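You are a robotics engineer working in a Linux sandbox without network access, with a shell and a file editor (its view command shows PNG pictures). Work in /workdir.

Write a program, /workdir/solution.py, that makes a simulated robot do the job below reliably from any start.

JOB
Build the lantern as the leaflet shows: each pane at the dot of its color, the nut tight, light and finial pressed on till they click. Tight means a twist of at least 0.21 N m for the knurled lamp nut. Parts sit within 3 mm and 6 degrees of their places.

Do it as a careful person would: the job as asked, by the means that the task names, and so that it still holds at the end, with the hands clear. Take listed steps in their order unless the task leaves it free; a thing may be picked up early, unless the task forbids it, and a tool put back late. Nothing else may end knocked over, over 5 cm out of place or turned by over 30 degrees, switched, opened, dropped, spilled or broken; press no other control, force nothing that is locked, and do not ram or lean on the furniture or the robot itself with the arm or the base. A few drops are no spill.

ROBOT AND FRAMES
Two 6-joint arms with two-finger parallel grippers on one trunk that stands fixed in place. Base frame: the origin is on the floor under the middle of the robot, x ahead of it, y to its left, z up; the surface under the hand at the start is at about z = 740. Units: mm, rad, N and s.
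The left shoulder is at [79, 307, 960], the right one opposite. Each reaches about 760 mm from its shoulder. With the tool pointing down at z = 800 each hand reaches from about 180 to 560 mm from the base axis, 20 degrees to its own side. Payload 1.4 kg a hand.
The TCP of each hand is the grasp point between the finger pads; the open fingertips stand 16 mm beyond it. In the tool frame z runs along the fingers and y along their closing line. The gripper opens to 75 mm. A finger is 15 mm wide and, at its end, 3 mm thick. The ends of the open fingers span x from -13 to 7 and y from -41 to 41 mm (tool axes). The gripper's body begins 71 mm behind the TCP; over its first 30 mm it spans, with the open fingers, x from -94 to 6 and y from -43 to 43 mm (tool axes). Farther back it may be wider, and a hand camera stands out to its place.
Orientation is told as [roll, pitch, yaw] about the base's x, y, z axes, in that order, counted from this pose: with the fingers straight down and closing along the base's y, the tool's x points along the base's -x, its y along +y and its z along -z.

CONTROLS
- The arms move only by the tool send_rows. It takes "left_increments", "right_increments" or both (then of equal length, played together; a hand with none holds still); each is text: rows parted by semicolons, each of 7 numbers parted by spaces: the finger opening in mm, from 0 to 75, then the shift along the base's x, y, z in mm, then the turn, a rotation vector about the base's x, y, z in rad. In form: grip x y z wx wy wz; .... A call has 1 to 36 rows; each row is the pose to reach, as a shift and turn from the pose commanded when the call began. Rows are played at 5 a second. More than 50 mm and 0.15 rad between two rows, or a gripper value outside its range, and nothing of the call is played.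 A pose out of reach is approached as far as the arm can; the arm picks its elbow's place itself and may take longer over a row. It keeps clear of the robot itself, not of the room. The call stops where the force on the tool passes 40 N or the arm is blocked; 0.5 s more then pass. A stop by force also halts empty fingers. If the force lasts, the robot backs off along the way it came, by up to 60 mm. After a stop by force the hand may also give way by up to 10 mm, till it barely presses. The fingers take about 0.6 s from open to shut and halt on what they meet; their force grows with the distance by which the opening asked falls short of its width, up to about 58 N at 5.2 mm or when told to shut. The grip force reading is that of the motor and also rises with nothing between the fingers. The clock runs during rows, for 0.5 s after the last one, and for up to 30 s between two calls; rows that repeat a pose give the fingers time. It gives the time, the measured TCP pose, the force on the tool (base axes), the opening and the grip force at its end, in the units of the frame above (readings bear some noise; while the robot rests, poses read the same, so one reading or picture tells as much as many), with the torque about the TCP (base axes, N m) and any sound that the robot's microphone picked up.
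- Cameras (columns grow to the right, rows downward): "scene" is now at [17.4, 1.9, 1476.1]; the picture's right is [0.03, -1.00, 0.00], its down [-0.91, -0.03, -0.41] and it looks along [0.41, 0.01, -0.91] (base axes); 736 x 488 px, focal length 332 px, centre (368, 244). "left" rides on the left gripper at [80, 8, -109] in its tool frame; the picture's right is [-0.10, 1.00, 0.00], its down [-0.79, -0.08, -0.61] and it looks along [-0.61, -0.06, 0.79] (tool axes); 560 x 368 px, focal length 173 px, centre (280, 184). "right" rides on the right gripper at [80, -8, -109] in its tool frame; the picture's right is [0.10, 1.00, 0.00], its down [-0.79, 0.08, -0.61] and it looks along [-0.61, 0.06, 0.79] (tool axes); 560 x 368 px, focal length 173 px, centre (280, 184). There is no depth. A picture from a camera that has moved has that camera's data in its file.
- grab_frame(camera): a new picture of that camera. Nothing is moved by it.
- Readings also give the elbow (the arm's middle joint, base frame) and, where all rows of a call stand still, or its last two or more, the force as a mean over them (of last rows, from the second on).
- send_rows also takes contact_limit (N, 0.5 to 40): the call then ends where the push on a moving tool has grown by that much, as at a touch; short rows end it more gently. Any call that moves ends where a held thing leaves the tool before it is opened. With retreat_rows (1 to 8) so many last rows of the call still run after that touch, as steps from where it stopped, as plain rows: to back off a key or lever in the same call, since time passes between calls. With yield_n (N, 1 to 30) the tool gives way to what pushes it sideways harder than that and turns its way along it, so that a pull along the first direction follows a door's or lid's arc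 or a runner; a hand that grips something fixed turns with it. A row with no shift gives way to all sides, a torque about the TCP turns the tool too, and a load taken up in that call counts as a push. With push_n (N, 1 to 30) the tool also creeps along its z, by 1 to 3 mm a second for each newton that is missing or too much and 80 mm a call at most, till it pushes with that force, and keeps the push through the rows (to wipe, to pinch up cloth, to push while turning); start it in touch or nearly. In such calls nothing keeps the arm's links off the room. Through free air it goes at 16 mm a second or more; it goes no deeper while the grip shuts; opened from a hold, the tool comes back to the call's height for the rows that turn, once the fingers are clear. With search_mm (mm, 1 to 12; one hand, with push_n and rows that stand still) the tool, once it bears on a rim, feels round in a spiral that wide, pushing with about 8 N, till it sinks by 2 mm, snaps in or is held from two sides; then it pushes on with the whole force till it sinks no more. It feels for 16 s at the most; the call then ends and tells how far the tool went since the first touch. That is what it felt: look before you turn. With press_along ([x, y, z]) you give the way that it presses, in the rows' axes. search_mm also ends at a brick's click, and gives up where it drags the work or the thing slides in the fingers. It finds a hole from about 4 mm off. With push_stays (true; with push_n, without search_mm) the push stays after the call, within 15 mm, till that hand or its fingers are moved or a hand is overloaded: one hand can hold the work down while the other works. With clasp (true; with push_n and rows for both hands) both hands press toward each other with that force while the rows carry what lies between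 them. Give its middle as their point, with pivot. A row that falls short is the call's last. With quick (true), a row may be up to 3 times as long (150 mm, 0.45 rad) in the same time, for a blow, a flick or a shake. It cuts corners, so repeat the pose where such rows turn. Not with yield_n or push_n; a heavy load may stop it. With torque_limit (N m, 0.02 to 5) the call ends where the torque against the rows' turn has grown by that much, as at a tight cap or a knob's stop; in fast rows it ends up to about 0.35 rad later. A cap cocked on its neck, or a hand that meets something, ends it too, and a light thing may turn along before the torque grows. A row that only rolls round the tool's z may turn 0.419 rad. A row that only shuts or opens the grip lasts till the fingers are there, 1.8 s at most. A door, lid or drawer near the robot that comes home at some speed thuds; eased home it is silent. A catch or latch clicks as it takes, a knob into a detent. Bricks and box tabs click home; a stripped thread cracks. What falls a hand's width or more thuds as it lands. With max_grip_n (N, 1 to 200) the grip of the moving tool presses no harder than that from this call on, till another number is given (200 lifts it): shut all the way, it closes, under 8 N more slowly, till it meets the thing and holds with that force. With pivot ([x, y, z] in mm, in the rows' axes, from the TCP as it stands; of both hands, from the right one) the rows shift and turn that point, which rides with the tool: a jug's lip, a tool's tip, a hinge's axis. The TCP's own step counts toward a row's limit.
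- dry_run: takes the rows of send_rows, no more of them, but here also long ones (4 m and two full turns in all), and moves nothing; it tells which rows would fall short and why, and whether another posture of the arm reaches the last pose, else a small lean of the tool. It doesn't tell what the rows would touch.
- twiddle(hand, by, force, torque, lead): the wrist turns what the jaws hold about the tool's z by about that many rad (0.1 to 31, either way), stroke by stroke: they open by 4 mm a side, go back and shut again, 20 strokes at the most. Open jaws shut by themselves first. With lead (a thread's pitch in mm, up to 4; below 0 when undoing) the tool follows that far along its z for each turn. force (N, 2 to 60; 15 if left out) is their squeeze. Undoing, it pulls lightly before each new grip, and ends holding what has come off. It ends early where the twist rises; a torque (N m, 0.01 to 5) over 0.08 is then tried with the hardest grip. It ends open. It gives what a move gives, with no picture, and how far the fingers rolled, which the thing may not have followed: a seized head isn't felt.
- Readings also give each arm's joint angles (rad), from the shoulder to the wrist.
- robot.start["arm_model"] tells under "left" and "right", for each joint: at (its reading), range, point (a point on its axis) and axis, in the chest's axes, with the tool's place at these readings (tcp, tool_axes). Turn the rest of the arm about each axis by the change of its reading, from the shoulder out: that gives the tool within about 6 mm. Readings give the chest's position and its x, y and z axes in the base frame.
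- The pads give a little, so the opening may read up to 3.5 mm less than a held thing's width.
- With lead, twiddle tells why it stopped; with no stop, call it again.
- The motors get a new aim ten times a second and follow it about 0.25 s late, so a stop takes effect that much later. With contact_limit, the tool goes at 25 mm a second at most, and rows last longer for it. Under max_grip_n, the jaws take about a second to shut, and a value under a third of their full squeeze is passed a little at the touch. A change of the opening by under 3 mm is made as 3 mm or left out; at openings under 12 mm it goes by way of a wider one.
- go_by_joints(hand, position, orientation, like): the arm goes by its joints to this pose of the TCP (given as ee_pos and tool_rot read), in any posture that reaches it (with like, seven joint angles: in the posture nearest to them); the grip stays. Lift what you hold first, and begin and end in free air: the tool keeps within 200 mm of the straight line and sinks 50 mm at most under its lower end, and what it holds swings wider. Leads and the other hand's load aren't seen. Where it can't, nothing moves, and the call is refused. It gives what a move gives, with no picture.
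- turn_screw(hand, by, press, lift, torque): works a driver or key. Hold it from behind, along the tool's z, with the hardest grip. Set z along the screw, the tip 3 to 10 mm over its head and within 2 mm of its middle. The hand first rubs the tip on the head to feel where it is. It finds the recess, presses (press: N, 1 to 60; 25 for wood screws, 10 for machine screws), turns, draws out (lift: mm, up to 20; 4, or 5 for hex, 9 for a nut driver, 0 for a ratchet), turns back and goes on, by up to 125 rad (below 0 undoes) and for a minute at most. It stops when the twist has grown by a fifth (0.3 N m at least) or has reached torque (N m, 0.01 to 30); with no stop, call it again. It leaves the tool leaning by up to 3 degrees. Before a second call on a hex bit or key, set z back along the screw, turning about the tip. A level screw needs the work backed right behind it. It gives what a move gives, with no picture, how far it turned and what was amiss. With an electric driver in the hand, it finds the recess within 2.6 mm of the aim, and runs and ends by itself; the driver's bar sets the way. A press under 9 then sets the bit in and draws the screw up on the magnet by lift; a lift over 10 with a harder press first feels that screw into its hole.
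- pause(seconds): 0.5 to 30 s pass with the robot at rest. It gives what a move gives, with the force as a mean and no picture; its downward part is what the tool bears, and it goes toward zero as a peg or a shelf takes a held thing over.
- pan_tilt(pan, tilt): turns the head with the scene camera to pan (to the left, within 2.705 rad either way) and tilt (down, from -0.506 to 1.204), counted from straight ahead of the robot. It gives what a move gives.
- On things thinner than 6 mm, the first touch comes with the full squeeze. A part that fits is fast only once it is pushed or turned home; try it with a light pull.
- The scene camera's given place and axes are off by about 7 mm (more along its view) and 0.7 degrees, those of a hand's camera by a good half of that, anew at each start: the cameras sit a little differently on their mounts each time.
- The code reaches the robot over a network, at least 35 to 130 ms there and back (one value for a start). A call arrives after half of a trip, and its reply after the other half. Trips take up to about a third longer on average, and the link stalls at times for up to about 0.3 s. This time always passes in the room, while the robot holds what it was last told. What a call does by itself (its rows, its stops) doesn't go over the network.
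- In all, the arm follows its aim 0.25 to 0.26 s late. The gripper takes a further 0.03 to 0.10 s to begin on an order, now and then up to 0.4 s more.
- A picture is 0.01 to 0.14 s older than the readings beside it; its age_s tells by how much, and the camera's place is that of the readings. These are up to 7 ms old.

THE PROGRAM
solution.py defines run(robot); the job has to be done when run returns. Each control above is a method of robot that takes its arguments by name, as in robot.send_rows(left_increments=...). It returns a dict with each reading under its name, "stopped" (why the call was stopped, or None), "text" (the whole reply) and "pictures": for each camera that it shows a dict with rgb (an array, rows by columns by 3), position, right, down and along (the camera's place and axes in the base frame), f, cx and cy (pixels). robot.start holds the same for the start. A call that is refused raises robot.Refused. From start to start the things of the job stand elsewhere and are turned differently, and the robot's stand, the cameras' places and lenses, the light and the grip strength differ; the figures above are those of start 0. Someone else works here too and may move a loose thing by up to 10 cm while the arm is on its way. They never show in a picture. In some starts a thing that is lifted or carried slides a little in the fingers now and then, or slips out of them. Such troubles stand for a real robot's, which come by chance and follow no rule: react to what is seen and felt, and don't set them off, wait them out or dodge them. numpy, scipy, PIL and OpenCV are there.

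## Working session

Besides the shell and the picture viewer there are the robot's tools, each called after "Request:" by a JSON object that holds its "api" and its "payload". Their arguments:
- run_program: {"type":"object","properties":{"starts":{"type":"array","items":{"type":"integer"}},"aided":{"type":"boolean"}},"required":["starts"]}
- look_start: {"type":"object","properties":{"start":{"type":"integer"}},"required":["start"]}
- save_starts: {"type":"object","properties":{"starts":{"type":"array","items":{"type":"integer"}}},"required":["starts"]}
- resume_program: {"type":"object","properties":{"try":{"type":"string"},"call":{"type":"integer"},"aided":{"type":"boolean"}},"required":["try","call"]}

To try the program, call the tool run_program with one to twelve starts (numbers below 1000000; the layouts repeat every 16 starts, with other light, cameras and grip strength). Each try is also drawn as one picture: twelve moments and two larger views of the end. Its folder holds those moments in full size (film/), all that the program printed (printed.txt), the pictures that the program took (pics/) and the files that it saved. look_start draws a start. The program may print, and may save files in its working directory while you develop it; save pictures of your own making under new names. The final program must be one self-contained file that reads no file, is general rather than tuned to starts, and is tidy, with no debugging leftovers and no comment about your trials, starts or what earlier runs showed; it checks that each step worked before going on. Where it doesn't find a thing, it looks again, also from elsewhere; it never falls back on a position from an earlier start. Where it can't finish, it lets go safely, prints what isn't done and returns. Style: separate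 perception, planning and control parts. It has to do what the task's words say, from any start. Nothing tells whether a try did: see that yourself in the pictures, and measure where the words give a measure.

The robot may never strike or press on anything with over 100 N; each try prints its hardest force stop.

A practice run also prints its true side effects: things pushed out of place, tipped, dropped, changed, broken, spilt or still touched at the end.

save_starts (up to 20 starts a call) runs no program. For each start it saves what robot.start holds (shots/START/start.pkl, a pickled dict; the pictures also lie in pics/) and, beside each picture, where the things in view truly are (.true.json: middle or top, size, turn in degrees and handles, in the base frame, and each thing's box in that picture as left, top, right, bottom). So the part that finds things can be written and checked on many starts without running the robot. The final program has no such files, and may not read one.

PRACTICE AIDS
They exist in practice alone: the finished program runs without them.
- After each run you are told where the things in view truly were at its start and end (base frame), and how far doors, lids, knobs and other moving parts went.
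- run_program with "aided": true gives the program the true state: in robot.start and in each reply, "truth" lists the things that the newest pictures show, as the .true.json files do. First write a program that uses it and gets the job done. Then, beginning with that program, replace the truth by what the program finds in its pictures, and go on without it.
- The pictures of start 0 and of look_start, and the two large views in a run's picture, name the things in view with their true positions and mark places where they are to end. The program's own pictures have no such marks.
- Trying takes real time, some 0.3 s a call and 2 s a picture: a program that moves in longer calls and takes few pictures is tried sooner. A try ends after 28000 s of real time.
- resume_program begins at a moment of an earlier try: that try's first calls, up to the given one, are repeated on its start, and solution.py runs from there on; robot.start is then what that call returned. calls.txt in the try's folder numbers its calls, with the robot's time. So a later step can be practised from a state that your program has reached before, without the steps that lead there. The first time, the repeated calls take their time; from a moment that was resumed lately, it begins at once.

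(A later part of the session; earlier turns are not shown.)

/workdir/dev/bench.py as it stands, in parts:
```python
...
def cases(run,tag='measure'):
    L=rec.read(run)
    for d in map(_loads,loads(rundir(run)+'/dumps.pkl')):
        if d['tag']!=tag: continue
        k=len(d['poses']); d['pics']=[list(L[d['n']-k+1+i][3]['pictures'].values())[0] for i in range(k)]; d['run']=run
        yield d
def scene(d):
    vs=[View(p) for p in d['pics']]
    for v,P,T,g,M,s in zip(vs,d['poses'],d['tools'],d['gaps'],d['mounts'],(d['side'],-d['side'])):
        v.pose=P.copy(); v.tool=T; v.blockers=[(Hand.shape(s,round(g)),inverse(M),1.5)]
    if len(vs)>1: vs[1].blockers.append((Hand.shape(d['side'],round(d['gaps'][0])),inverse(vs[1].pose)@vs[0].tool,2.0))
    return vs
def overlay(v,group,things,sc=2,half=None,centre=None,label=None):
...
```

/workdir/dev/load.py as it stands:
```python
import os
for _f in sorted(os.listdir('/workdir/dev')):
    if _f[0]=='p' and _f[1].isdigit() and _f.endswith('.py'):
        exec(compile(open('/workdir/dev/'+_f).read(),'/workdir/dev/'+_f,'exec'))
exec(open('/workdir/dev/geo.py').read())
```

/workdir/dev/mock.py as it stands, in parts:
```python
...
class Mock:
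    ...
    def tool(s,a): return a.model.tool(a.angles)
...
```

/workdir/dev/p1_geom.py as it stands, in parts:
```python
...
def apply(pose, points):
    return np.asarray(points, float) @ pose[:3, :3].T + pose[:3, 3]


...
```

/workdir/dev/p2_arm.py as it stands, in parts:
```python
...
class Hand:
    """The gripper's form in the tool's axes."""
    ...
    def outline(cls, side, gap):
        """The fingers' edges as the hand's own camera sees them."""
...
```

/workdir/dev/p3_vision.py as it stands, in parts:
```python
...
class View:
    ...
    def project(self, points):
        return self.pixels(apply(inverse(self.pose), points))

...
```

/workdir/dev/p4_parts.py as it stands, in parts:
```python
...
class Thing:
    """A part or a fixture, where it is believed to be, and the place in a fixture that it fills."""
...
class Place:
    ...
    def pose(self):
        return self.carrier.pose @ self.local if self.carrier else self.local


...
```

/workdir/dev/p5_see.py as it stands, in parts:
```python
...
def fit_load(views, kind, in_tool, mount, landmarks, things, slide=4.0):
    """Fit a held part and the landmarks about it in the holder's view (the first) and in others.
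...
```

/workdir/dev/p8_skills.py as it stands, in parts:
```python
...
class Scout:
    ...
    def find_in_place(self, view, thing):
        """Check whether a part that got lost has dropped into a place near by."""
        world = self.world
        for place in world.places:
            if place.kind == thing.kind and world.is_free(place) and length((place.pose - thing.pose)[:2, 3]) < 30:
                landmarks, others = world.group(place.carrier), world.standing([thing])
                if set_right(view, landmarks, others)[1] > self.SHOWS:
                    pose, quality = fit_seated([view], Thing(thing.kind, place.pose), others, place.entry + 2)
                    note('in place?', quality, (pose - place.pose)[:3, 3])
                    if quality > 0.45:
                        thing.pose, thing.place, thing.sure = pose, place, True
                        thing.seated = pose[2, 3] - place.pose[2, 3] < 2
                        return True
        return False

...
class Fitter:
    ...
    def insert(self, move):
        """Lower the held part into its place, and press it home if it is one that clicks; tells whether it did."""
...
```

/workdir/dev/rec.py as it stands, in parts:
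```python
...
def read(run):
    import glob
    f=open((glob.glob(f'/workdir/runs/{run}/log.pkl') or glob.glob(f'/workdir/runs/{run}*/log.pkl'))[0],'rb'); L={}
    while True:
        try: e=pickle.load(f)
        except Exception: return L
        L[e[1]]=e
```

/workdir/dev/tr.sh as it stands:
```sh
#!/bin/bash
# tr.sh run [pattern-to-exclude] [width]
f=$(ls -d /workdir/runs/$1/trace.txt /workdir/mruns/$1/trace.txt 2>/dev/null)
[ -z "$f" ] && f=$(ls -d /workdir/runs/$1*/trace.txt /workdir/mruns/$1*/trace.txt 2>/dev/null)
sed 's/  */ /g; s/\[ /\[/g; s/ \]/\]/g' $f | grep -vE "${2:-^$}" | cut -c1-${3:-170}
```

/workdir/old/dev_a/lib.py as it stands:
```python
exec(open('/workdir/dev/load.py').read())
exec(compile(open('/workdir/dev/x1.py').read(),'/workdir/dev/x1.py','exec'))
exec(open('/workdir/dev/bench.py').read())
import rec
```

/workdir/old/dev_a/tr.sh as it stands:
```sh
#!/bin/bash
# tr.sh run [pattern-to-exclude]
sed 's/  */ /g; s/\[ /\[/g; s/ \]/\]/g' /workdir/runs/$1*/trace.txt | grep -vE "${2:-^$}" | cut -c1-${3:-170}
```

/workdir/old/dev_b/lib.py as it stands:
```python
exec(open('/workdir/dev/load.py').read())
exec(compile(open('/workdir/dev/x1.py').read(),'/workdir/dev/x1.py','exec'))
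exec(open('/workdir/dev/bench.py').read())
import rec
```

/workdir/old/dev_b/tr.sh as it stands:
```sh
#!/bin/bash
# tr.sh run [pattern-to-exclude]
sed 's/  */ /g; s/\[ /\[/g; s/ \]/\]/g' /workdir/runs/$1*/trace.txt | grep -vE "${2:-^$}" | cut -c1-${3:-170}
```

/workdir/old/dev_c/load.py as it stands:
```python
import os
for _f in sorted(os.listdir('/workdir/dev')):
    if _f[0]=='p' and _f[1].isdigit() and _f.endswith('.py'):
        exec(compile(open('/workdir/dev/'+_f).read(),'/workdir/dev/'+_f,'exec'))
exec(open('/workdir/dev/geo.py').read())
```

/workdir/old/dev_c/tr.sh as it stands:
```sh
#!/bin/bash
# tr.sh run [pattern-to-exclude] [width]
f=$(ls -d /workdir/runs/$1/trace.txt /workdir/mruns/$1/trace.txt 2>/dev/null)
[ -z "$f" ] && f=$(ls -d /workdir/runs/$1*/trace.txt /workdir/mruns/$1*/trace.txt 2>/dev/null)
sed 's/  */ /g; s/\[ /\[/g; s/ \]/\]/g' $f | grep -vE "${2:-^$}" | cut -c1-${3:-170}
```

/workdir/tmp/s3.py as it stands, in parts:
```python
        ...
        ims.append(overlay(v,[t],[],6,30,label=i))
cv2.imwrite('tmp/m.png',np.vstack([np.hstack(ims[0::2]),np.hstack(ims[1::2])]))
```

```bash
cd /workdir; ls runs | grep 028; for s in 9 12 13; do echo == $s; dev/tr.sh 028_start$s 'cal |search|  fit|settle| go |mount|hues|  own|checkp' 150 | grep -E "felt|sank|blocked|MOVE|press" | head -60; done 2>&1 | cut -c1-135 | head -130
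```

```text
028_start0
028_start1
028_start10
028_start11
028_start12
028_start13
028_start14
028_start2
028_start4
028_start5
028_start8
028_start9
== 9
[43] MOVE light right 1.36 tilt 55.0 from [271.92 -184.33 740.] to [414.6 -40.46 764.] clock 67.0
[63] sank [0.78 1.54 128.44] F [-4.5 -2.3 5.] T [-0.01 0.05 0.02] gap 48.4/57 
[65] blocked [0.74 0.59 128.13] 139.0
[75] sank [0.54 1.01 21.82] F [-2.6 -0.8 3.8] T [-0.01 0.13 0.02] gap 48.4/57 
[75] press 26.82 F [-2.6 -0.8 3.8] T [-0.01 0.13 0.02] gap 48.4/57 
[76] press 26.02 F [-0.6 -0.1 4.1] T [-0.01 0.1 0.03] gap 48.4/57 
[77] press 24.23 F [-2.6 -1.4 6.5] T [-0.04 0.12 0.] gap 48.4/56 
[78] press 24.43 F [-4.1 -2.1 4.] T [0.01 0.01 -0.05] gap 48.4/56 
[79] press 21.73 F [-8.3 -5.3 9.] T [0.03 0.05 -0.01] gap 48.4/57 
[80] press 22.03 F [-2.5 -0.3 2.8] T [0.08 -0.04 -0.04] gap 48.4/57 
[81] press 16.65 F [-5.7 -2.1 6.] T [0. 0.01 -0.02] gap 48.4/56 
[82] press 16.35 F [-2.7 -1.9 4.6] T [0.08 -0.06 0.02] gap 48.4/57 
[83] press 13.85 F [-7.3 -4.6 11.] T [-0.01 0.15 0.05] gap 48.4/57 
[84] press 14.76 F [-2.3 1.4 -1.3] T [0.17 -0.34 -0.1] gap 48.4/56 
[85] press 10.56 F [-8.4 -3.3 11.1] T [-0.08 0.14 -0.01] gap 48.4/56 
[86] press 11.46 F [3.9 4. -4.6] T [-0.06 0.02 -0.05] gap 48.4/57 
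[87] press 7.96 F [-10.1 -6.5 11.9] T [0.03 -0.02 0.04] gap 48.4/56 heard: snap
[90] MOVE tube right 0.35 tilt 60.0 from [597.91 -141.64 740.] to [414.93 -41.08 780.] clock 140.6
[107] sank [5.58 3.54 8.48] F [-1.7 -0.7 6.2] T [-0.06 0.24 0.01] gap 37.4/16 
[109] blocked [4.03 1.94 7.92] 6.0
[110] felt [6.27 4.44 -3.65] F [-1.3 -0.2 7.8] T [0.04 -0.07 0.1] gap 36.4/11 the right tool went since the first touch: [-4.2, -3.4, -
[110] sank [6.27 4.44 -3.65] F [-1.3 -0.2 7.8] T [0.04 -0.07 0.1] gap 36.4/11 the right tool went since the first touch: [-4.2, -3.4, -
[113] MOVE bead right 0.54 tilt 20.0 from [340.32 -220.54 740.] to [416.54 -40.8 903.] clock 197.8
[129] sank [-0.27 -0.19 25.87] F [5.6 4.8 4.4] T [0. 0.1 -0.03] gap 22.6/57 
[131] blocked [-1.67 0.49 27.07] 28.5
[132] felt [-2.34 2.94 26.16] F [-0.1 0. 7.4] T [0.07 -0.07 0.04] gap 22.6/57 the right tool went since the first touch: [0.3, 0.5, -0.
[133] sank [-2.85 2.55 26.24] F [-1.6 -1.8 4.9] T [0.06 0.01 0.02] gap 22.6/57 
[135] blocked [-0.52 1.26 26.77] 28.5
[153] sank [-0.43 -0.74 25.25] F [4.7 4.5 4.] T [-0.02 0.06 -0.06] gap 22.6/57 
[155] blocked [-1.22 -0.06 26.12] 28.5
[156] felt [-1.95 2.42 25.98] F [-0.4 -0.3 7.6] T [0.03 0.08 0.12] gap 22.6/57 the right tool went since the first touch: [0.1, 0.6, -0
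[157] sank [-1.26 1.12 25.99] F [0.2 0.1 4.2] T [0.12 -0.04 0.] gap 22.6/57 
[159] blocked [-0.92 0.71 26.61] 28.5
[167] sank [0.61 0.29 25.49] F [3.6 3.3 3.7] T [-0.04 0.03 -0.02] gap 22.6/57 
[169] blocked [0.16 -0.25 26.37] 28.5
[170] felt [-0.76 1.64 25.29] F [-0.6 -0.4 7.6] T [-0.04 0.04 -0.06] gap 22.6/57 the right tool went since the first touch: [0.0, 0.2, 
[171] sank [-0.64 1.79 25.46] F [-3. -2.9 5.3] T [0.06 -0.02 0.] gap 22.6/57 
[173] blocked [0.35 -0.2 26.86] 28.5
[187] sank [-0.52 -0.68 25.58] F [5.2 4.6 4.1] T [-0.06 0.08 -0.04] gap 22.4/57 
[189] blocked [-1.57 -1.03 26.71] 28.5
[190] felt [-2.23 0.88 26.08] F [-0.2 -0.3 7.6] T [0.04 0.07 0.06] gap 22.4/57 the right tool went since the first touch: [0.1, 0.2, -0
[191] sank [-1.46 -0.02 26.01] F [3.8 3. 5.4] T [0.05 0.02 0.02] gap 22.4/57 
[193] blocked [-0.22 0.46 26.91] 28.5
[207] sank [-0.41 -1.06 26.37] F [5. 3.9 4.1] T [-0.05 0.11 0.03] gap 22.4/57 
[209] blocked [-0.35 -0.92 27.1] 28.5
[210] felt [-0.73 0.58 26.24] F [-0.8 -0.4 7.6] T [0.03 -0.03 -0.03] gap 22.4/56 the right tool went since the first touch: [0.0, 0.1, 
[211] sank [-1.01 0.73 26.63] F [0.6 0.3 5.3] T [0.1 -0.06 0.05] gap 22.4/57 
[213] blocked [0.31 0.29 26.88] 28.5
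[220] MOVE bead left 0.67 tilt 25.0 from [293.19 50.94 740.] to [416.42 -40.55 903.] clock 422.9
[238] sank [-0.15 -0.38 13.16] F [7.5 -6.5 2.] T [0.13 0. -0.04] gap 22.6/57 
[240] blocked [0.03 -0.61 13.92] 28.5
[246] sank [0.02 -0.67 13.2] F [8.1 -7. 2.2] T [0.12 0.01 -0.05] gap 22.6/57 
[248] blocked [0.27 -0.65 13.22] 28.5
[255] sank [0.49 -0.61 14.76] F [6.8 -6.3 2.4] T [0.09 -0.01 0.01] gap 22.6/57 
[257] blocked [1.47 -2.04 14.4] 28.5
[277] sank [0.47 -0.44 5.3] F [3.4 -3.2 2.] T [0.14 0.02 -0.02] gap 22.6/57 
[319] MOVE finial right 0.56 tilt 65.0 from [289.79 -430.34 748.] to [416.67 -40.35 921.] clock 571.7
[334] sank [0.92 -0.79 11.79] F [-1.5 -0.4 3.1] T [-0.03 0.1 -0.04] gap 16.1/57 
[336] blocked [0.64 -0.32 11.49] 10.5
[337] stopped: stopped in row 3 (right hand): it sank and bears again, or is held from two sides; the commanded pose is now the measure
== 12
[43] MOVE light left 1.43 tilt 55.0 from [279.32 -209.48 740.] to [415.18 -85.1 764.] clock 73.8
[63] sank [0.98 -1.51 127.13] F [-3.6 5.5 6.2] T [0.03 -0.09 0.] gap 47.3/58 
[65] blocked [0.31 -0.68 127.11] 139.0
[73] sank [1.49 -0.89 38.74] F [-2.6 4.3 6.4] T [-0.15 -0.41 0.11] gap 47.3/58 
[75] blocked [0.66 0.13 38.06] 139.0
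[82] sank [0.52 -0.54 78.16] F [0.1 1.5 3.8] T [0.09 0.02 -0.02] gap 47.3/57 
[84] blocked [0.26 -0.28 78.02] 139.0
[90] sank [0.28 -0.06 117.08] F [-0.5 1.6 3.8] T [0.06 -0.01 0.] gap 47.3/58 
[92] blocked [0.04 -0. 117.83] 139.0
[117] sank [1.81 -1.35 39.86] F [-2.2 3.7 6.7] T [-0.18 -0.37 0.09] gap 47.3/58 
[119] blocked [0.42 -0.37 38.85] 139.0
[128] MOVE light right 0.88 tilt 55.0 from [340.25 59.23 740.] to [411.47 -82.86 764.] clock 226.9
[143] sank [0.87 0.9 128.05] F [-4.2 -1.7 4.7] T [0.06 -0.05 0.] gap 48.7/58 
[145] blocked [0.6 0.43 127.34] 139.0
[157] sank [-0.32 1.03 115.45] F [-0.6 -0.1 3.4] T [-0.04 0.08 0.01] gap 48.7/58 
[159] blocked [-0.24 0.61 115.27] 139.0
[176] sank [0.09 2.05 110.47] F [-6.2 -3.9 6.2] T [-0.05 0.19 0.06] gap 48.7/58 
[178] blocked [-0.27 0.89 110.56] 139.0
[197] sank [0.01 1.29 20.89] F [-1.9 0. 3.4] T [-0.01 0.14 0.01] gap 48.7/58 
[197] press 25.89 F [-1.9 0. 3.4] T [-0.01 0.14 0.01] gap 48.7/58 
[198] press 23.63 F [-1.5 0.5 4.6] T [-0.1 0.13 -0.07] gap 48.7/58 
[199] press 23.62 F [-3.3 -0.5 3.4] T [0.06 -0.05 -0.06] gap 48.7/58 
[200] press 22.62 F [-8.8 -3.4 11.7] T [-0.12 0.37 -0.06] gap 48.7/58 
[201] press 23.82 F [3.9 4.2 -5.6] T [-0.05 0.07 -0.05] gap 48.7/58 
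[202] press 19.41 F [-8.7 -5.8 13.3] T [-0.23 0.34 0.04] gap 48.7/58 
[203] press 23.18 F [4.6 3.4 -5.6] T [0.05 0.02 -0.06] gap 48.7/58 
[204] press 15.69 F [-5.4 -3.6 7.1] T [-0.08 0.14 0.03] gap 48.7/58 
[205] press 16.08 F [3.4 3. -1.8] T [-0.02 0.01 -0.01] gap 48.7/59 
[206] press 13.12 F [-9.4 -5. 11.] T [-0.05 0.13 -0.04] gap 48.7/58 
[207] press 14.78 F [3.7 2.6 -5.9] T [0.14 -0.13 0.07] gap 48.7/58 
[208] press 9.84 F [-8.4 -5. 11.6] T [-0.05 0.18 0.05] gap 48.7/58 
[209] press 10.7 F [1.4 2.7 -7.7] T [0.11 -0.23 -0.06] gap 48.7/58 
[210] press 6.59 F [-9.8 -4.3 13.7] T [-0.11 0.13 -0.01] gap 48.7/58 heard: snap
[213] MOVE tube right 0.12 tilt 60.0 from [387.48 -483.74 740.] to [412.08 -82.85 780.] clock 357.4
[230] sank [8.66 4.1 7.98] F [-0.6 0.2 5.4] T [-0.02 0.2 -0.05] gap 36.4/15 
[232] blocked [7.73 1.54 6.91] 6.0
[233] stopped: stopped in row 3 (right hand): it sank and bears again, or is held from two sides; the commanded pose is now the measure
[233] felt [12.14 9.96 -1.03] F [-0.8 -0.7 7.8] T [-0.15 0.24 0.03] gap 36.4/15 the right tool went since the first touch: [-3.3, 1.7, 
[233] sank [12.14 9.96 -1.03] F [-0.8 -0.7 7.8] T [-0.15 0.24 0.03] gap 36.4/15 the right tool went since the first touch: [-3.3, 1.7, 
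[236] MOVE bead right 1.73 tilt 45.0 from [655.77 -332.43 740.] to [413.9 -82.25 903.] clock 414.0
[260] sank [0.19 1.19 27.62] F [-4.2 -2. 5.8] T [-0.19 0.24 -0.02] gap 21.3/58 
[262] blocked [0.22 1.05 28.37] 28.5
[263] stopped: stopped in row 3 (right hand): it sank and bears again, or is held from two sides; the commanded pose is now the measure
[263] felt [-0.45 1.61 2.26] F [-2.2 -0.9 5.8] T [-0.06 0.07 -0.03] gap 21.3/58 the right tool went since the first touch: [-0.1, -0.1,
[264] sank [-0.3 1.1 1.58] F [-2.1 -0.5 7.7] T [-0.13 0.17 -0.03] gap 21.3/58 
[269] MOVE finial right 0.15 tilt 55.0 from [218.28 -349.85 748.] to [413.6 -82.78 921.] clock 470.4
[289] sank [-0.21 -0.13 10.04] F [-2.5 -0.7 5.5] T [-0.08 0.16 -0.02] gap 16.2/58 
[291] blocked [-0.36 -0.34 10.24] 10.5
[292] stopped: stopped in row 3 (right hand): it sank and bears again, or is held from two sides; the commanded pose is now the measure
[292] felt [0.63 2.02 3.56] F [-2.1 -0.1 6.4] T [-0.08 0.01 -0.01] gap 16.5/58 the right tool went since the first touch: [0.6, 0.8, -7
[292] sank [0.63 2.02 3.56] F [-2.1 -0.1 6.4] T [-0.08 0.01 -0.01] gap 16.5/58 the right tool went since the first touch: [0.6, 0.8, -7
[292] press 8.56 F [-2.1 -0.1 6.4] T [-0.08 0.01 -0.01] gap 16.5/58 the right tool went since the first touch: [0.6, 0.8, -7.5] | stopp
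[293] press 8.57 F [-2.8 -0.4 2.9] T [-0.02 -0.01 -0.06] gap 16.5/57 
[294] press 7.74 F [-7. -3.3 9.8] T [-0.1 0.21 -0.06] gap 16.5/58 
[295] press 8.25 F [-3.4 -1.6 4.] T [0. -0.01 -0.02] gap 16.5/58 
[296] press 8.19 F [-6.8 -4.4 11.7] T [-0.12 0.13 0.07] gap 16.2/58 
[297] press 7.2 F [-4.2 -2.8 4.7] T [0.02 -0.06 0.08] gap 16.2/58 
[298] press 7.18 F [-7. -4.4 12.1] T [-0.07 0.18 0.05] gap 16.2/58 
[299] press 6.95 F [-6.9 -3.7 4.8] T [0.05 -0.2 -0.04] gap 16.5/58 
[300] press 7.86 F [-7.8 -4.9 13.6] T [-0.1 0.16 0.06] gap 16.2/58 
== 13
[41] MOVE light right 1.94 tilt 55.0 from [216.28 -65.35 740.] to [364.29 103. 764.] clock 69.9
[57] sank [1.16 1.47 21.3] F [-0.5 0.1 3.3] T [-0.13 0.11 -0.01] gap 47.7/51 
[57] press 26.3 F [-0.5 0.1 3.3] T [-0.13 0.11 -0.01] gap 47.7/51 
[58] press 25.58 F [-0.7 -0. 3.6] T [-0.06 0.12 0.03] gap 47.7/51 
[59] press 23.78 F [-0.8 -1.5 3.5] T [-0.09 0.11 0.01] gap 47.7/50 
[60] press 22.38 F [-2.1 -2.5 6.] T [-0.21 0.1 0.] gap 47.7/50 
[61] press 22.37 F [-1.4 -1.2 5.4] T [-0.16 0.08 -0.02] gap 47.7/50 
```

```bash
cd /workdir; cat dev/x1.py dev/lib.py dev/rec.py dev/events.py dev/mall.sh; cat > tmp/q.py <<'E'
import sys; sys.path.insert(0,'dev')
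from lib import *
r = rec.read('028_start9')
for n in (127,128,129,153,167,237,238,246,277):
    name,k,kw,rep = r[n]
    print(n,name,{k:v for k,v in kw.items() if 'incr' not in k}, [ (s,rep.get(s+'_joint angles')) for s in ('left','right')], rep.get('right_wrist_force'), rep.get('left_wrist_force'))
r = rec.read('030_start11')
for n in (115,118,205):
    print(n, r[n][2], r[n][3]['text'][:900])
E
python tmp/q.py
```

```text
"""dev harness: logging, dumps, checkpoints"""
import io,traceback
_R=[None]
def note(*a):
    if _R[0]: _R[0].note(*[np.round(x,2) if isinstance(x,(np.ndarray,float)) else x for x in a])
def begin(robot,n=0):
    _R[0]=rec.Recorder(robot,n); return _R[0]
def brief(arm,r=None):
    r=r or arm.link.readings; h=arm.name
    return 'F %s T %s gap %.1f/%.0f %s'%(np.round(r.get(h+'_mean force',r[h+'_wrist_force']),1),np.round(r[h+'_ft_torque'],2),arm.gap,r[h+'_grip_force'],extra(r))
def extra(r):
    return ' | '.join(l for l in r['text'].split('\n') if not l.startswith(('left_','right_','clock','chest','head','left joints','right joints')))
class _P(pickle.Pickler):
    def persistent_id(s,o):
        if isinstance(o,Link): return ('link',)
        if isinstance(o,Shape):
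            for k,v in SHAPES.items():
                if v is o: return ('shape',k)
        if isinstance(o,View): return ('view',)
class _U(pickle.Unpickler):
    link=None
    def persistent_load(s,p): return s.link if p[0]=='link' else SHAPES[p[1]] if p[0]=='shape' else None
    def find_class(s,m,n): return globals()[n] if m in('lib','__main__','solution') else super().find_class(m,n)
def _dumps(o): b=io.BytesIO(); _P(b).dump(o); return b.getvalue()
def _loads(b,link=None): u=_U(io.BytesIO(b)); u.link=link; return u.load()
def dump(tag,W,arm,views,**kw):
    if _R[0] and _R[0].robot.__class__.__name__!='Mock':
        d=dict(tag=tag,n=_R[0].n,things=W.standing(),kind=arm.load and arm.load.kind,in_tool=arm.in_tool,side=arm.side,gaps=(arm.gap,W.other(arm).gap),
               mounts=(arm.model.mount(),W.other(arm).model.mount()),poses=[v.pose for v in views],tools=[v.tool for v in views],**kw)
        with open('dumps.pkl','ab') as f: pickle.dump(_dumps(d),f)
def checkpoint(job,why=''):
    if _R[0]:
        rd={k:v for k,v in job.link.readings.items() if k!='pictures'}
        with open('cks.pkl','ab') as f: pickle.dump((_R[0].n,_dumps(job),rd,why),f)
        if _R[0].robot.__class__.__name__!='Mock': note('checkpoint')
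def loads(path):
    f=open(path,'rb')
    while True:
        try: yield pickle.load(f)
        except EOFError: return
def rundir(run): return sorted(glob.glob(f'/workdir/runs/{run}') or glob.glob(f'/workdir/runs/{run}*')+glob.glob(f'/workdir/mruns/{run}*'))[0]
def restore(robot,run,n=None):
    C=list(loads(rundir(run)+'/cks.pkl')); c=[c for c in C if c[0]==n or c[3]==n][0]
    if robot is None: robot=type('R',(),dict(start=c[2]))
    job=_loads(c[1],Link(robot)); job.scout.views=[]; return job
exec(open('/workdir/dev/load.py').read())
import rec
exec(compile(open('/workdir/dev/x1.py').read(),'/workdir/dev/x1.py','exec'))
exec(compile(open('/workdir/dev/bench.py').read(),'/workdir/dev/bench.py','exec'))
"""dev: recording proxy"""
import pickle,time,numpy as np
class Recorder:
    def __init__(s,robot,n=0):
        s.robot=robot; s.start=robot.start; s.Refused=robot.Refused; s.n=n; s.f=open('log.pkl','wb'); s.t=open('trace.txt','w',buffering=1); s.last=robot.start; s.t0=time.time()
        pickle.dump(('start',n,{},robot.start),s.f)
    def note(s,*a):
        print('[%d]'%s.n,*a,file=s.t)
    def __getattr__(s,name):
        def call(**kw):
            s.n+=1
            try: r=getattr(s.robot,name)(**kw)
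            except s.Refused as e:
                s.note('REFUSED',name,e); raise
            pickle.dump((name,s.n,kw,r),s.f); s.f.flush()
            if 'clock' in r: s.last=r
            if r.get('stopped'): s.note('stopped:',r['stopped'])
            for l in r.get('text','').split('\n'):
                if 'sound' in l or 'heard' in l: s.note(l)
            return r
        return call
def read(run):
    import glob
    f=open((glob.glob(f'/workdir/runs/{run}/log.pkl') or glob.glob(f'/workdir/runs/{run}*/log.pkl'))[0],'rb'); L={}
    while True:
        try: e=pickle.load(f)
        except Exception: return L
        L[e[1]]=e
EV['n']=lambda lay,seed:None
#!/bin/bash
# mall.sh mode layouts...
cd /workdir; m=$1; shift
printf '%s\n' "$@" | timeout 575 xargs -P 2 -n 1 python dev/mrun.py $m 2>&1 | sort -n | cut -c1-${W:-500}
127 grab_frame {'camera': 'right'} [('left', None), ('right', None)] None None
128 grab_frame {'camera': 'left'} [('left', None), ('right', None)] None None
129 send_rows {'push_n': 3.0, 'press_along': [0.0118, 0.0132, -0.9998]} [('left', [0.679, -0.068, 0.0, 2.039, 0.689, 0.897, -0.874]), ('right', [0.628, 0.476, 0.0, 1.358, 0.946, 1.606, 0.094])] [5.7, 3.2, 6.3] [3.7, -1.1, -0.5]
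153 send_rows {'push_n': 3.0, 'press_along': [0.0116, 0.0131, -0.9998]} [('left', [0.679, -0.072, 0.0, 2.042, 0.686, 0.895, -0.874]), ('right', [0.627, 0.459, 0.0, 1.388, 0.916, 1.604, 0.093])] [2.1, 3.5, 5.7] [1.6, -1.2, 0.4]
167 send_rows {'push_n': 3.0, 'press_along': [0.0115, 0.0129, -0.9999]} [('left', [0.679, -0.073, 0.0, 2.042, 0.686, 0.894, -0.876]), ('right', [0.623, 0.456, 0.0, 1.393, 0.906, 1.597, 0.089])] [-1.1, -0.3, 2.3] [0.0, -0.4, 0.1]
237 grab_frame {'camera': 'right'} [('left', None), ('right', None)] None None
238 send_rows {'push_n': 3.0, 'press_along': [0.0073, -0.0284, -0.9996]} [('left', [0.771, 0.621, 0.0, 1.192, 0.871, 1.574, -0.005]), ('right', [0.127, 0.663, 0.0, 1.077, 0.888, 0.545, -0.983])] [-4.1, 0.5, -0.4] [6.2, -6.3, 2.0]
246 send_rows {'push_n': 3.0, 'press_along': [0.0077, -0.0288, -0.9996]} [('left', [0.771, 0.639, 0.0, 1.157, 0.904, 1.573, -0.003]), ('right', [0.127, 0.665, 0.0, 1.077, 0.888, 0.545, -0.983])] [-3.4, -0.1, 0.3] [7.1, -6.9, 1.9]
277 send_rows {'push_n': 3.0, 'press_along': [0.0049, -0.026, -0.9996]} [('left', [0.77, 0.586, 0.0, 1.286, 0.777, 1.569, -0.005]), ('right', [0.127, 0.665, 0.0, 1.077, 0.888, 0.543, -0.983])] [-0.8, 0.0, 0.3] [1.6, -1.9, 2.0]
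115 {'right_increments': '0.0000 -0.0000 0.0000 0.0000 -0.0000 0.0000 0.0000;0.0000 -0.0000 0.0000 0.0000 -0.0000 0.0000 0.0000;0.0000 -0.0000 0.0000 0.0000 -0.0000 0.0000 0.0000;0.0000 -0.0000 0.0000 0.0000 -0.0000 0.0000 0.0000;0.0000 -0.0000 0.0000 0.0000 -0.0000 0.0000 0.0000;0.0000 -0.0000 0.0000 0.0000 -0.0000 0.0000 0.0000', 'push_n': 14, 'press_along': [0.0003, 0.0125, -0.9999], 'yield_n': 1} clock: 194.7
left_ee_pos: [534.5, 205.7, 1037.2]
left_tool_rot: [-0.04, -0.628, -0.679]
left_wrist_force: [0.2, -0.8, 0.0]
left_mean force: [-0.02, -0.05, 0.01]
left_ft_torque: [0.04, 0.06, 0.06]
left_finger_gap: 75.1
left_grip_force: 0.1
left_joint angles: [0.115, 0.536, 0.0, 0.976, 1.098, 1.215, -0.478]
left_elbow: [214.0, 281.9, 1187.0]
right_ee_pos: [455.2, 117.1, 798.7]
right_tool_rot: [0.03, -1.133, 0.747]
right_wrist_force: [1.4, 2.8, 5.3]
right_mean force: [-4.39, -4.31, 11.15]
right_ft_torque: [-0.15, 0.16, 0.03]
right_finger_gap: 47.6
right_grip_force: 53.5
right_joint angles: [0.82, 0.84, 0.0, 1.859, -0.691, 1.606, 0.031]
right_elbow: [208.0, -142.1, 1136.0]
right joints allow a turn about the tool's z of: [1.92, -2.094]
chest position: [-0.0, -0.0, 960.0]
chest axes: [[1.0, 0.0, 0.0], [0.0, 1.0, -0.0001], [0.0, 0.0001, 1.0]]
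head pan, tilt: [0.0, 1.15]
heard: snap
118 {'right_increments': '63.6000 0.0000 -0.0000 0.0000 -0.0000 0.0000 -0.0000;63.6000 0.0000 -0.0000 0.0000 -0.0000 0.0000 -0.0000;63.6000 0.0190 -0.0484 5.5238 -0.0001 0.0001 -0.0000;63.6000 0.1341 -0.0945 19.4767 0.0000 -0.0001 -0.0000;63.6000 0.2485 -0.1414 33.4293 0.0001 -0.0002 -0.0000;63.6000 0.3130 -0.1739 41.8009 0.0002 -0.0003 -0.0000;63.6000 0.3345 -0.1933 45.2897 0.0002 -0.0003 -0.0000;63.6000 0.3345 -0.1933 45.2897 0.0002 -0.0003 -0.0000'} clock: 196.4
left_ee_pos: [534.5, 205.7, 1037.2]
left_tool_rot: [-0.04, -0.628, -0.679]
left_wrist_force: [-0.5, 0.1, 0.9]
left_ft_torque: [0.03, 0.06, 0.09]
left_finger_gap: 75.1
left_grip_force: 0.2
left_joint angles: [0.115, 0.536, 0.0, 0.976, 1.098, 1.215, -0.478]
left_elbow: [214.0, 281.9, 1187.0]
right_ee_pos: [455.3, 117.4, 799.8]
right_tool_rot: [0.031, -1.136, 0.749]
right_wrist_force: [-0.4, -0.2, 2.3]
right_ft_torque: [-0.01, 0.07, 0.0]
right_finger_gap: 63.5
right_grip_force: 0.0
right_joint angles: [0.82, 0.84, 0.0, 1.861, -0.695, 1.606, 0.03]
right_elbow: [208.0, -142.1, 1136.0]
right hand out of reach, approached as far as the arm can: row 1 (row 1: the arm can't take that pose from this posture; short by 0.0 mm and 0.052 rad)
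right joints allow a turn about the tool's z of: [1.92, -2.094]
chest position: [-0.0, -0.0, 960.0]
chest axes: [[1.0, 0.0, 0.0], [0.0, 1.0, 0.0], [
205 {'left_increments': '0.0000 0.0000 0.0000 0.0000 0.0000 -0.0000 0.0000;0.0000 0.0000 0.0000 0.0000 0.0000 -0.0000 0.0000;0.0000 0.0000 0.0000 0.0000 0.0000 -0.0000 0.0000;0.0000 0.0000 0.0000 0.0000 0.0000 -0.0000 0.0000;0.0000 0.0000 0.0000 0.0000 0.0000 -0.0000 0.0000;0.0000 0.0000 0.0000 0.0000 0.0000 -0.0000 0.0000', 'push_n': 10, 'press_along': [0.0067, -0.0099, -0.9999], 'yield_n': 1} clock: 336.4
left_ee_pos: [465.5, 116.2, 776.6]
left_tool_rot: [-0.042, -1.14, -0.452]
left_wrist_force: [2.0, -0.6, 3.6]
left_mean force: [-2.7, 2.08, 14.37]
left_ft_torque: [0.02, 0.04, 0.04]
left_finger_gap: 48.7
left_grip_force: 56.6
left_joint angles: [0.393, 0.695, 0.0, 2.459, -1.15, 1.475, -0.024]
left_elbow: [235.1, 228.0, 1163.1]
right_ee_pos: [527.7, 2.4, 1048.4]
right_tool_rot: [-0.033, -0.937, 0.714]
right_wrist_force: [-1.4, -1.4, -1.4]
right_mean force: [-0.16, 0.06, 0.1]
right_ft_torque: [-0.02, -0.03, 0.01]
right_finger_gap: 75.1
right_grip_force: 0.0
right_joint angles: [0.552, 0.471, 0.0, 1.216, 0.52, 1.473, -0.096]
right_elbow: [179.1, -226.8, 1194.9]
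left joints allow a turn about the tool's z of: [2.094, -2.094]
chest position: [-0.0, -0.0, 960.0]
chest axes: [[1.0, 0.0, 0.0], [0.0, 1.0, 0.0], [0.0, 0.0, 1.0]]
head pan, tilt: [0.0, 1.15]
stops so far: 1, the hardest 
```

```bash
cd /workdir; cat > tmp/q.py <<'E'
import sys; sys.path.insert(0,'dev')
from lib import *
import glob
for d in sorted(glob.glob('runs/0[23]*')):
    run = d.split('/')[1]
    try: r = rec.read(run)
    except Exception as e: continue
    for n,(name,k,kw,rep) in r.items():
        t = rep.get('text','')
        if name=='send_rows' and 'out of reach' in t:
            print(run,n,{k:v for k,v in kw.items() if 'incr' not in k},[len(v.split(';')) for k,v in kw.items() if 'incr' in k], [l for l in t.split('\n') if 'reach' in l or 'stopped' in l], 'dt',round(rep['clock']-[r[m][3]['clock'] for m in range(n-1,-1,-1) if m in r and 'clock' in r[m][3]][0],1))
E
python tmp/q.py | cut -c1-420
```

```text
028_start0 265 {} [12] ["right hand out of reach, approached as far as the arm can: row 3 (row 3: the arm would meet the robot's body; short by 20.0 mm and 0.087 rad)"] dt 1.2
028_start0 267 {} [13] ["right hand out of reach, approached as far as the arm can: row 3 (row 3: the arm would meet the robot's body; short by 13.0 mm and 0.035 rad)"] dt 1.2
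028_start2 78 {} [9] ["left hand out of reach, approached as far as the arm can: row 5 (row 5: the arm would meet the robot's body; short by 6.0 mm and 0.017 rad)"] dt 1.6
028_start4 356 {} [8] ["right hand out of reach, approached as far as the arm can: row 1 (row 1: the arm would meet the robot's body; short by 4.0 mm and 0.017 rad)"] dt 0.9
028_start4 362 {} [8] ["right hand out of reach, approached as far as the arm can: row 1 (row 1: the arm would meet the robot's body; short by 6.0 mm and 0.017 rad)"] dt 0.9
028_start4 368 {} [8] ["right hand out of reach, approached as far as the arm can: row 1 (row 1: the arm would meet the robot's body; short by 7.0 mm and 0.017 rad)"] dt 0.8
030_start10 129 {} [8] ["left hand out of reach, approached as far as the arm can: row 1 (row 1: the arm can't take that pose from this posture; short by 0.0 mm and 0.087 rad)"] dt 2.1
030_start11 118 {} [8] ["right hand out of reach, approached as far as the arm can: row 1 (row 1: the arm can't take that pose from this posture; short by 0.0 mm and 0.052 rad)"] dt 1.7
030_start4 264 {} [8] ["right hand out of reach, approached as far as the arm can: row 1 (row 1: the arm can't take that pose from this posture; short by 0.0 mm and 0.07 rad)"] dt 2.6
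```

```bash
cd /workdir; cat dev/bench.py; dev/tr.sh 028_start9 'cal |search|settle| go |mount|hues|checkp' 170 | awk -F'[][]' '$2>=113 && $2<=136'
```

```text
"""offline replay of measurements"""
def cases(run,tag='measure'):
    L=rec.read(run)
    for d in map(_loads,loads(rundir(run)+'/dumps.pkl')):
        if d['tag']!=tag: continue
        k=len(d['poses']); d['pics']=[list(L[d['n']-k+1+i][3]['pictures'].values())[0] for i in range(k)]; d['run']=run
        yield d
def scene(d):
    vs=[View(p) for p in d['pics']]
    for v,P,T,g,M,s in zip(vs,d['poses'],d['tools'],d['gaps'],d['mounts'],(d['side'],-d['side'])):
        v.pose=P.copy(); v.tool=T; v.blockers=[(Hand.shape(s,round(g)),inverse(M),1.5)]
    if len(vs)>1: vs[1].blockers.append((Hand.shape(d['side'],round(d['gaps'][0])),inverse(vs[1].pose)@vs[0].tool,2.0))
    return vs
def overlay(v,group,things,sc=2,half=None,centre=None,label=None):
    im=cv2.resize(v.rgb[:,:,::-1].clip(0,255).astype(np.uint8),None,fx=sc,fy=sc,interpolation=cv2.INTER_CUBIC)
    for i,t in enumerate(group):
        for p in v.project(Outline(v,[t],things).points): cv2.circle(im,tuple(int(round(x)) for x in (p+0.5)*sc-0.5),1,(255,0,255) if i else (255,255,0),-1)
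    if half:
        h=np.broadcast_to(half,2); c=np.clip(v.project(group[0].middle if centre is None else centre),h,v.size-h).astype(int); im=im[(c[1]-h[1])*sc:(c[1]+h[1])*sc,(c[0]-h[0])*sc:(c[0]+h[0])*sc].copy()
    im=im[::-1,::-1].copy() if v.focal<250 else im
    if label: cv2.putText(im,str(label),(3,14),0,0.5,(0,255,255),1)
    return im
class Done(BaseException): pass
class Replay:
    """feeds recorded replies; stops after call `until` or when the calls differ in kind"""
    class Refused(Exception): pass
    def __init__(s,run,until=10**6,n=0):
        s.L=rec.read(run); s.start=s.L[n][3]; s.n=n; s.until=until
    def __getattr__(s,name):
        def call(**kw):
            s.n+=1
            if s.n>s.until or s.n not in s.L or s.L[s.n][0]!=name: raise Done(s.n,name)
            return s.L[s.n][3]
        return call
def replay(run,until,work=lambda job:(job.prepare(),job.build())):
    job=Job(Replay(run,until))
    try: work(job)
    except Done as e: print('replay ended',e)
    return job
[113] seat tube False 2 0.66 [0.03 -0.65 -0.35 0.02 -0.01 -0.]
[113] MOVE bead right 0.54 tilt 20.0 from [340.32 -220.54 740.] to [416.54 -40.8 903.] clock 197.8
[115] aim bead 0.42 [112] [0.24 -0.44 -1.41 -0. 0. -0.]
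[117] aim bead 0.37 [115] [1.26 0.46 -0.12 0. -0. -0.]
[119] shut [-0.54 -0.58 0.88] F [0. 1.5 7.3] T [-0.07 0.08 -0.06] gap 22.6/57 
[123] fit [0.54 0.32 0.53 0.64] [81 54 420 295] sd [0.28 0.18 0.45]
[123] measure 0.46 0.53 slid [-0.43 -0.89 0.] dG [-0.6 0.49 0.14 -0. 0.01 -0.] drift [-0.7 0.02 -0.58]
[128] fit [0.53 0.28 0.52 0.68] [82 54 388 294] sd [0.28 0.18 0.44]
[128] measure 0.44 0.52 slid [-0.05 0.06 -0.] dG [-0.22 0.13 0.46 0. 0.01 -0.] drift [-0.67 -0.13 -0.51]
[128] align [0.09 -0.1 -0.45] [0.01 0.15 -0.11]
[129] sank [-0.27 -0.19 25.87] F [5.6 4.8 4.4] T [0. 0.1 -0.03] gap 22.6/57 
[131] fit [0.56 0.25 0.53 0.68] [82 52 383 280] sd [0.28 0.18 0.45]
[131] measure 0.45 0.53 slid [0.85 -0.77 0.] dG [0.45 -0.05 -0.79 0. 0. -0.] drift [-0.76 0.23 0.11]
[131] blocked [-1.67 0.49 27.07] 28.5
[132] felt [-2.34 2.94 26.16] F [-0.1 0. 7.4] T [0.07 -0.07 0.04] gap 22.6/57 the right tool went since the first touch: [0.3, 0.5, -0.2]
[133] sank [-2.85 2.55 26.24] F [-1.6 -1.8 4.9] T [0.06 0.01 0.02] gap 22.6/57 
[135] fit [0.56 0.27 0.55 0.68] [82 43 370 279] sd [0.29 0.18 0.45]
[135] measure 0.47 0.55 slid [-0.86 0.9 0.] dG [-0.14 0.08 0.39 -0. 0.01 0.] drift [0.41 -0.36 0.9]
[135] blocked [-0.52 1.26 26.77] 28.5
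```

```bash
cd /workdir; cat > tmp/q.py <<'E'
import sys; sys.path.insert(0,'dev')
from lib import *
rows=[]
for d in cases('028_start9'):
    if d['n'] in (128,131,155,240):
        vs=scene(d); tip=apply(d['landmarks'][0].pose,UP*172)
        ims=[]
        for v in vs:
            c=np.clip(v.project(tip),(40,35),v.size-(40,35)).astype(int)
            im=cv2.resize(v.rgb[c[1]-35:c[1]+35,c[0]-40:c[0]+40,::-1].astype(np.uint8),None,fx=5,fy=5,interpolation=cv2.INTER_CUBIC)[::-1,::-1].copy()
            cv2.putText(im,str(d['n']),(3,14),0,0.5,(0,255,255),1); ims.append(im)
        rows.append(np.vstack(ims))
cv2.imwrite('tmp/m.png',np.hstack(rows))
E
python tmp/q.py
```

```text
(no output)
```

View /workdir/tmp/m.png

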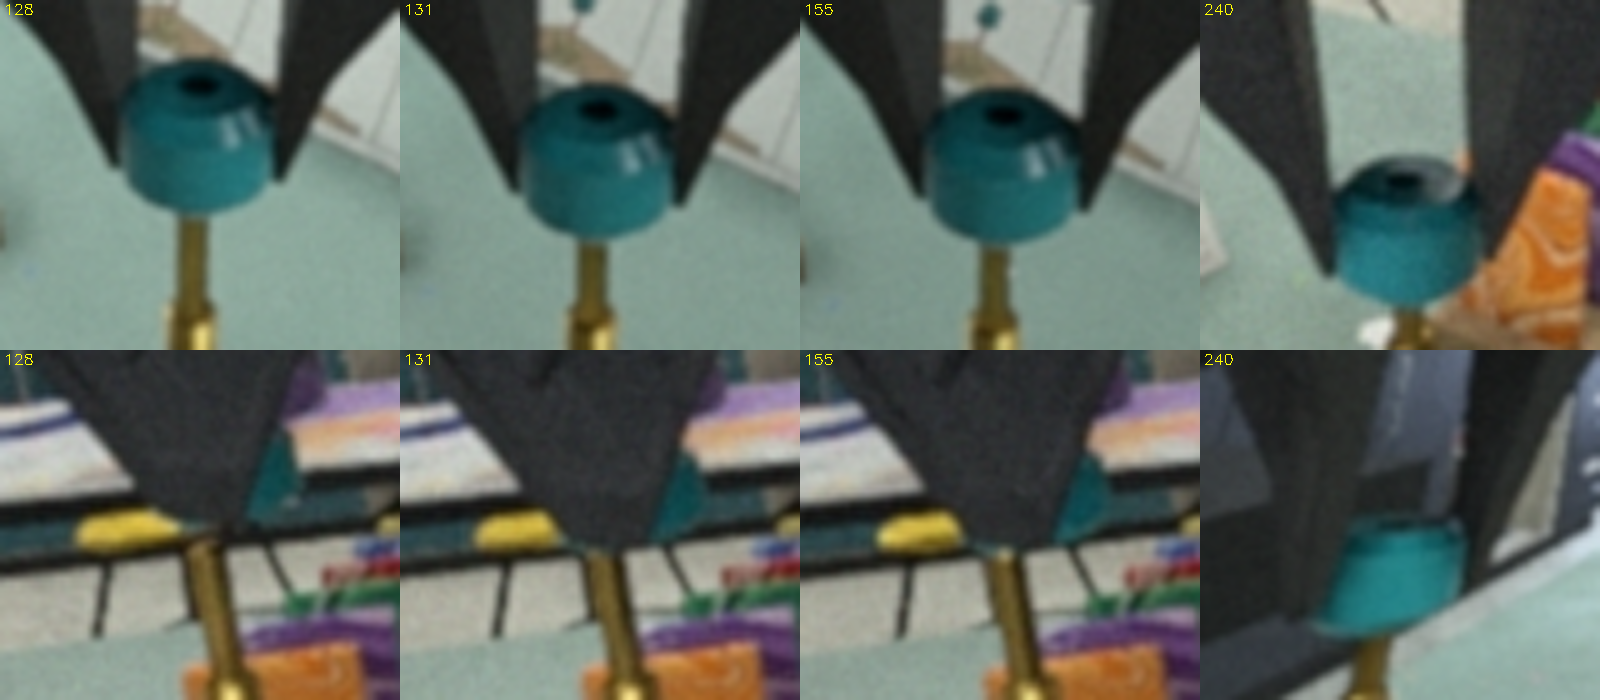

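```bash
cd /workdir; cat > tmp/q.py <<'E'
import sys; sys.path.insert(0,'dev')
from lib import *
rows=[]
for d in cases('028_start9'):
    if d['n'] in (123,128,155,240):
        vs=scene(d); base=d['landmarks'][0]
        things=[t for t in d['things']]
        lm=[t for t in things if any(np.allclose(t.pose,l.pose) and t.kind==l.kind for l in d['landmarks'])]
        seen=fit_load(vs,d['kind'],d['in_tool'],d['mounts'][0],lm,things,2.5)
        held=Thing(d['kind'],seen.tool@seen.in_tool)
        hand=Thing('hand',seen.tool,Hand.outline(d['side'],d['gaps'][0]))
        ims=[]
        for v in vs:
            b=v.blockers; v.blockers=[]
            ims.append(overlay(v,[held,base,hand],[],5,(40,35),apply(base.pose,UP*172),d['n']))
        rows.append(np.vstack(ims)); print(d['n'],seen.in_tool[:3,3].round(1), (vs[1].pose[:3,3]-held.pose[:3,3]).round(), (vs[0].pose[:3,3]-held.pose[:3,3]).round())
cv2.imwrite('tmp/m.png',np.hstack(rows))
E
python tmp/q.py
```

```text
123 [ 3.1  0.5 22.7] [-114.  206.   42.] [-88. -62.  95.]
128 [ 2.9  0.6 23.2] [-117.  205.   53.] [-93. -64.  92.]
155 [ 3.3  0.6 23. ] [-117.  205.   57.] [-95. -63.  89.]
240 [ 4.3 -0.4 19.8] [ 115. -203.   71.] [-77.  91.  82.]
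```

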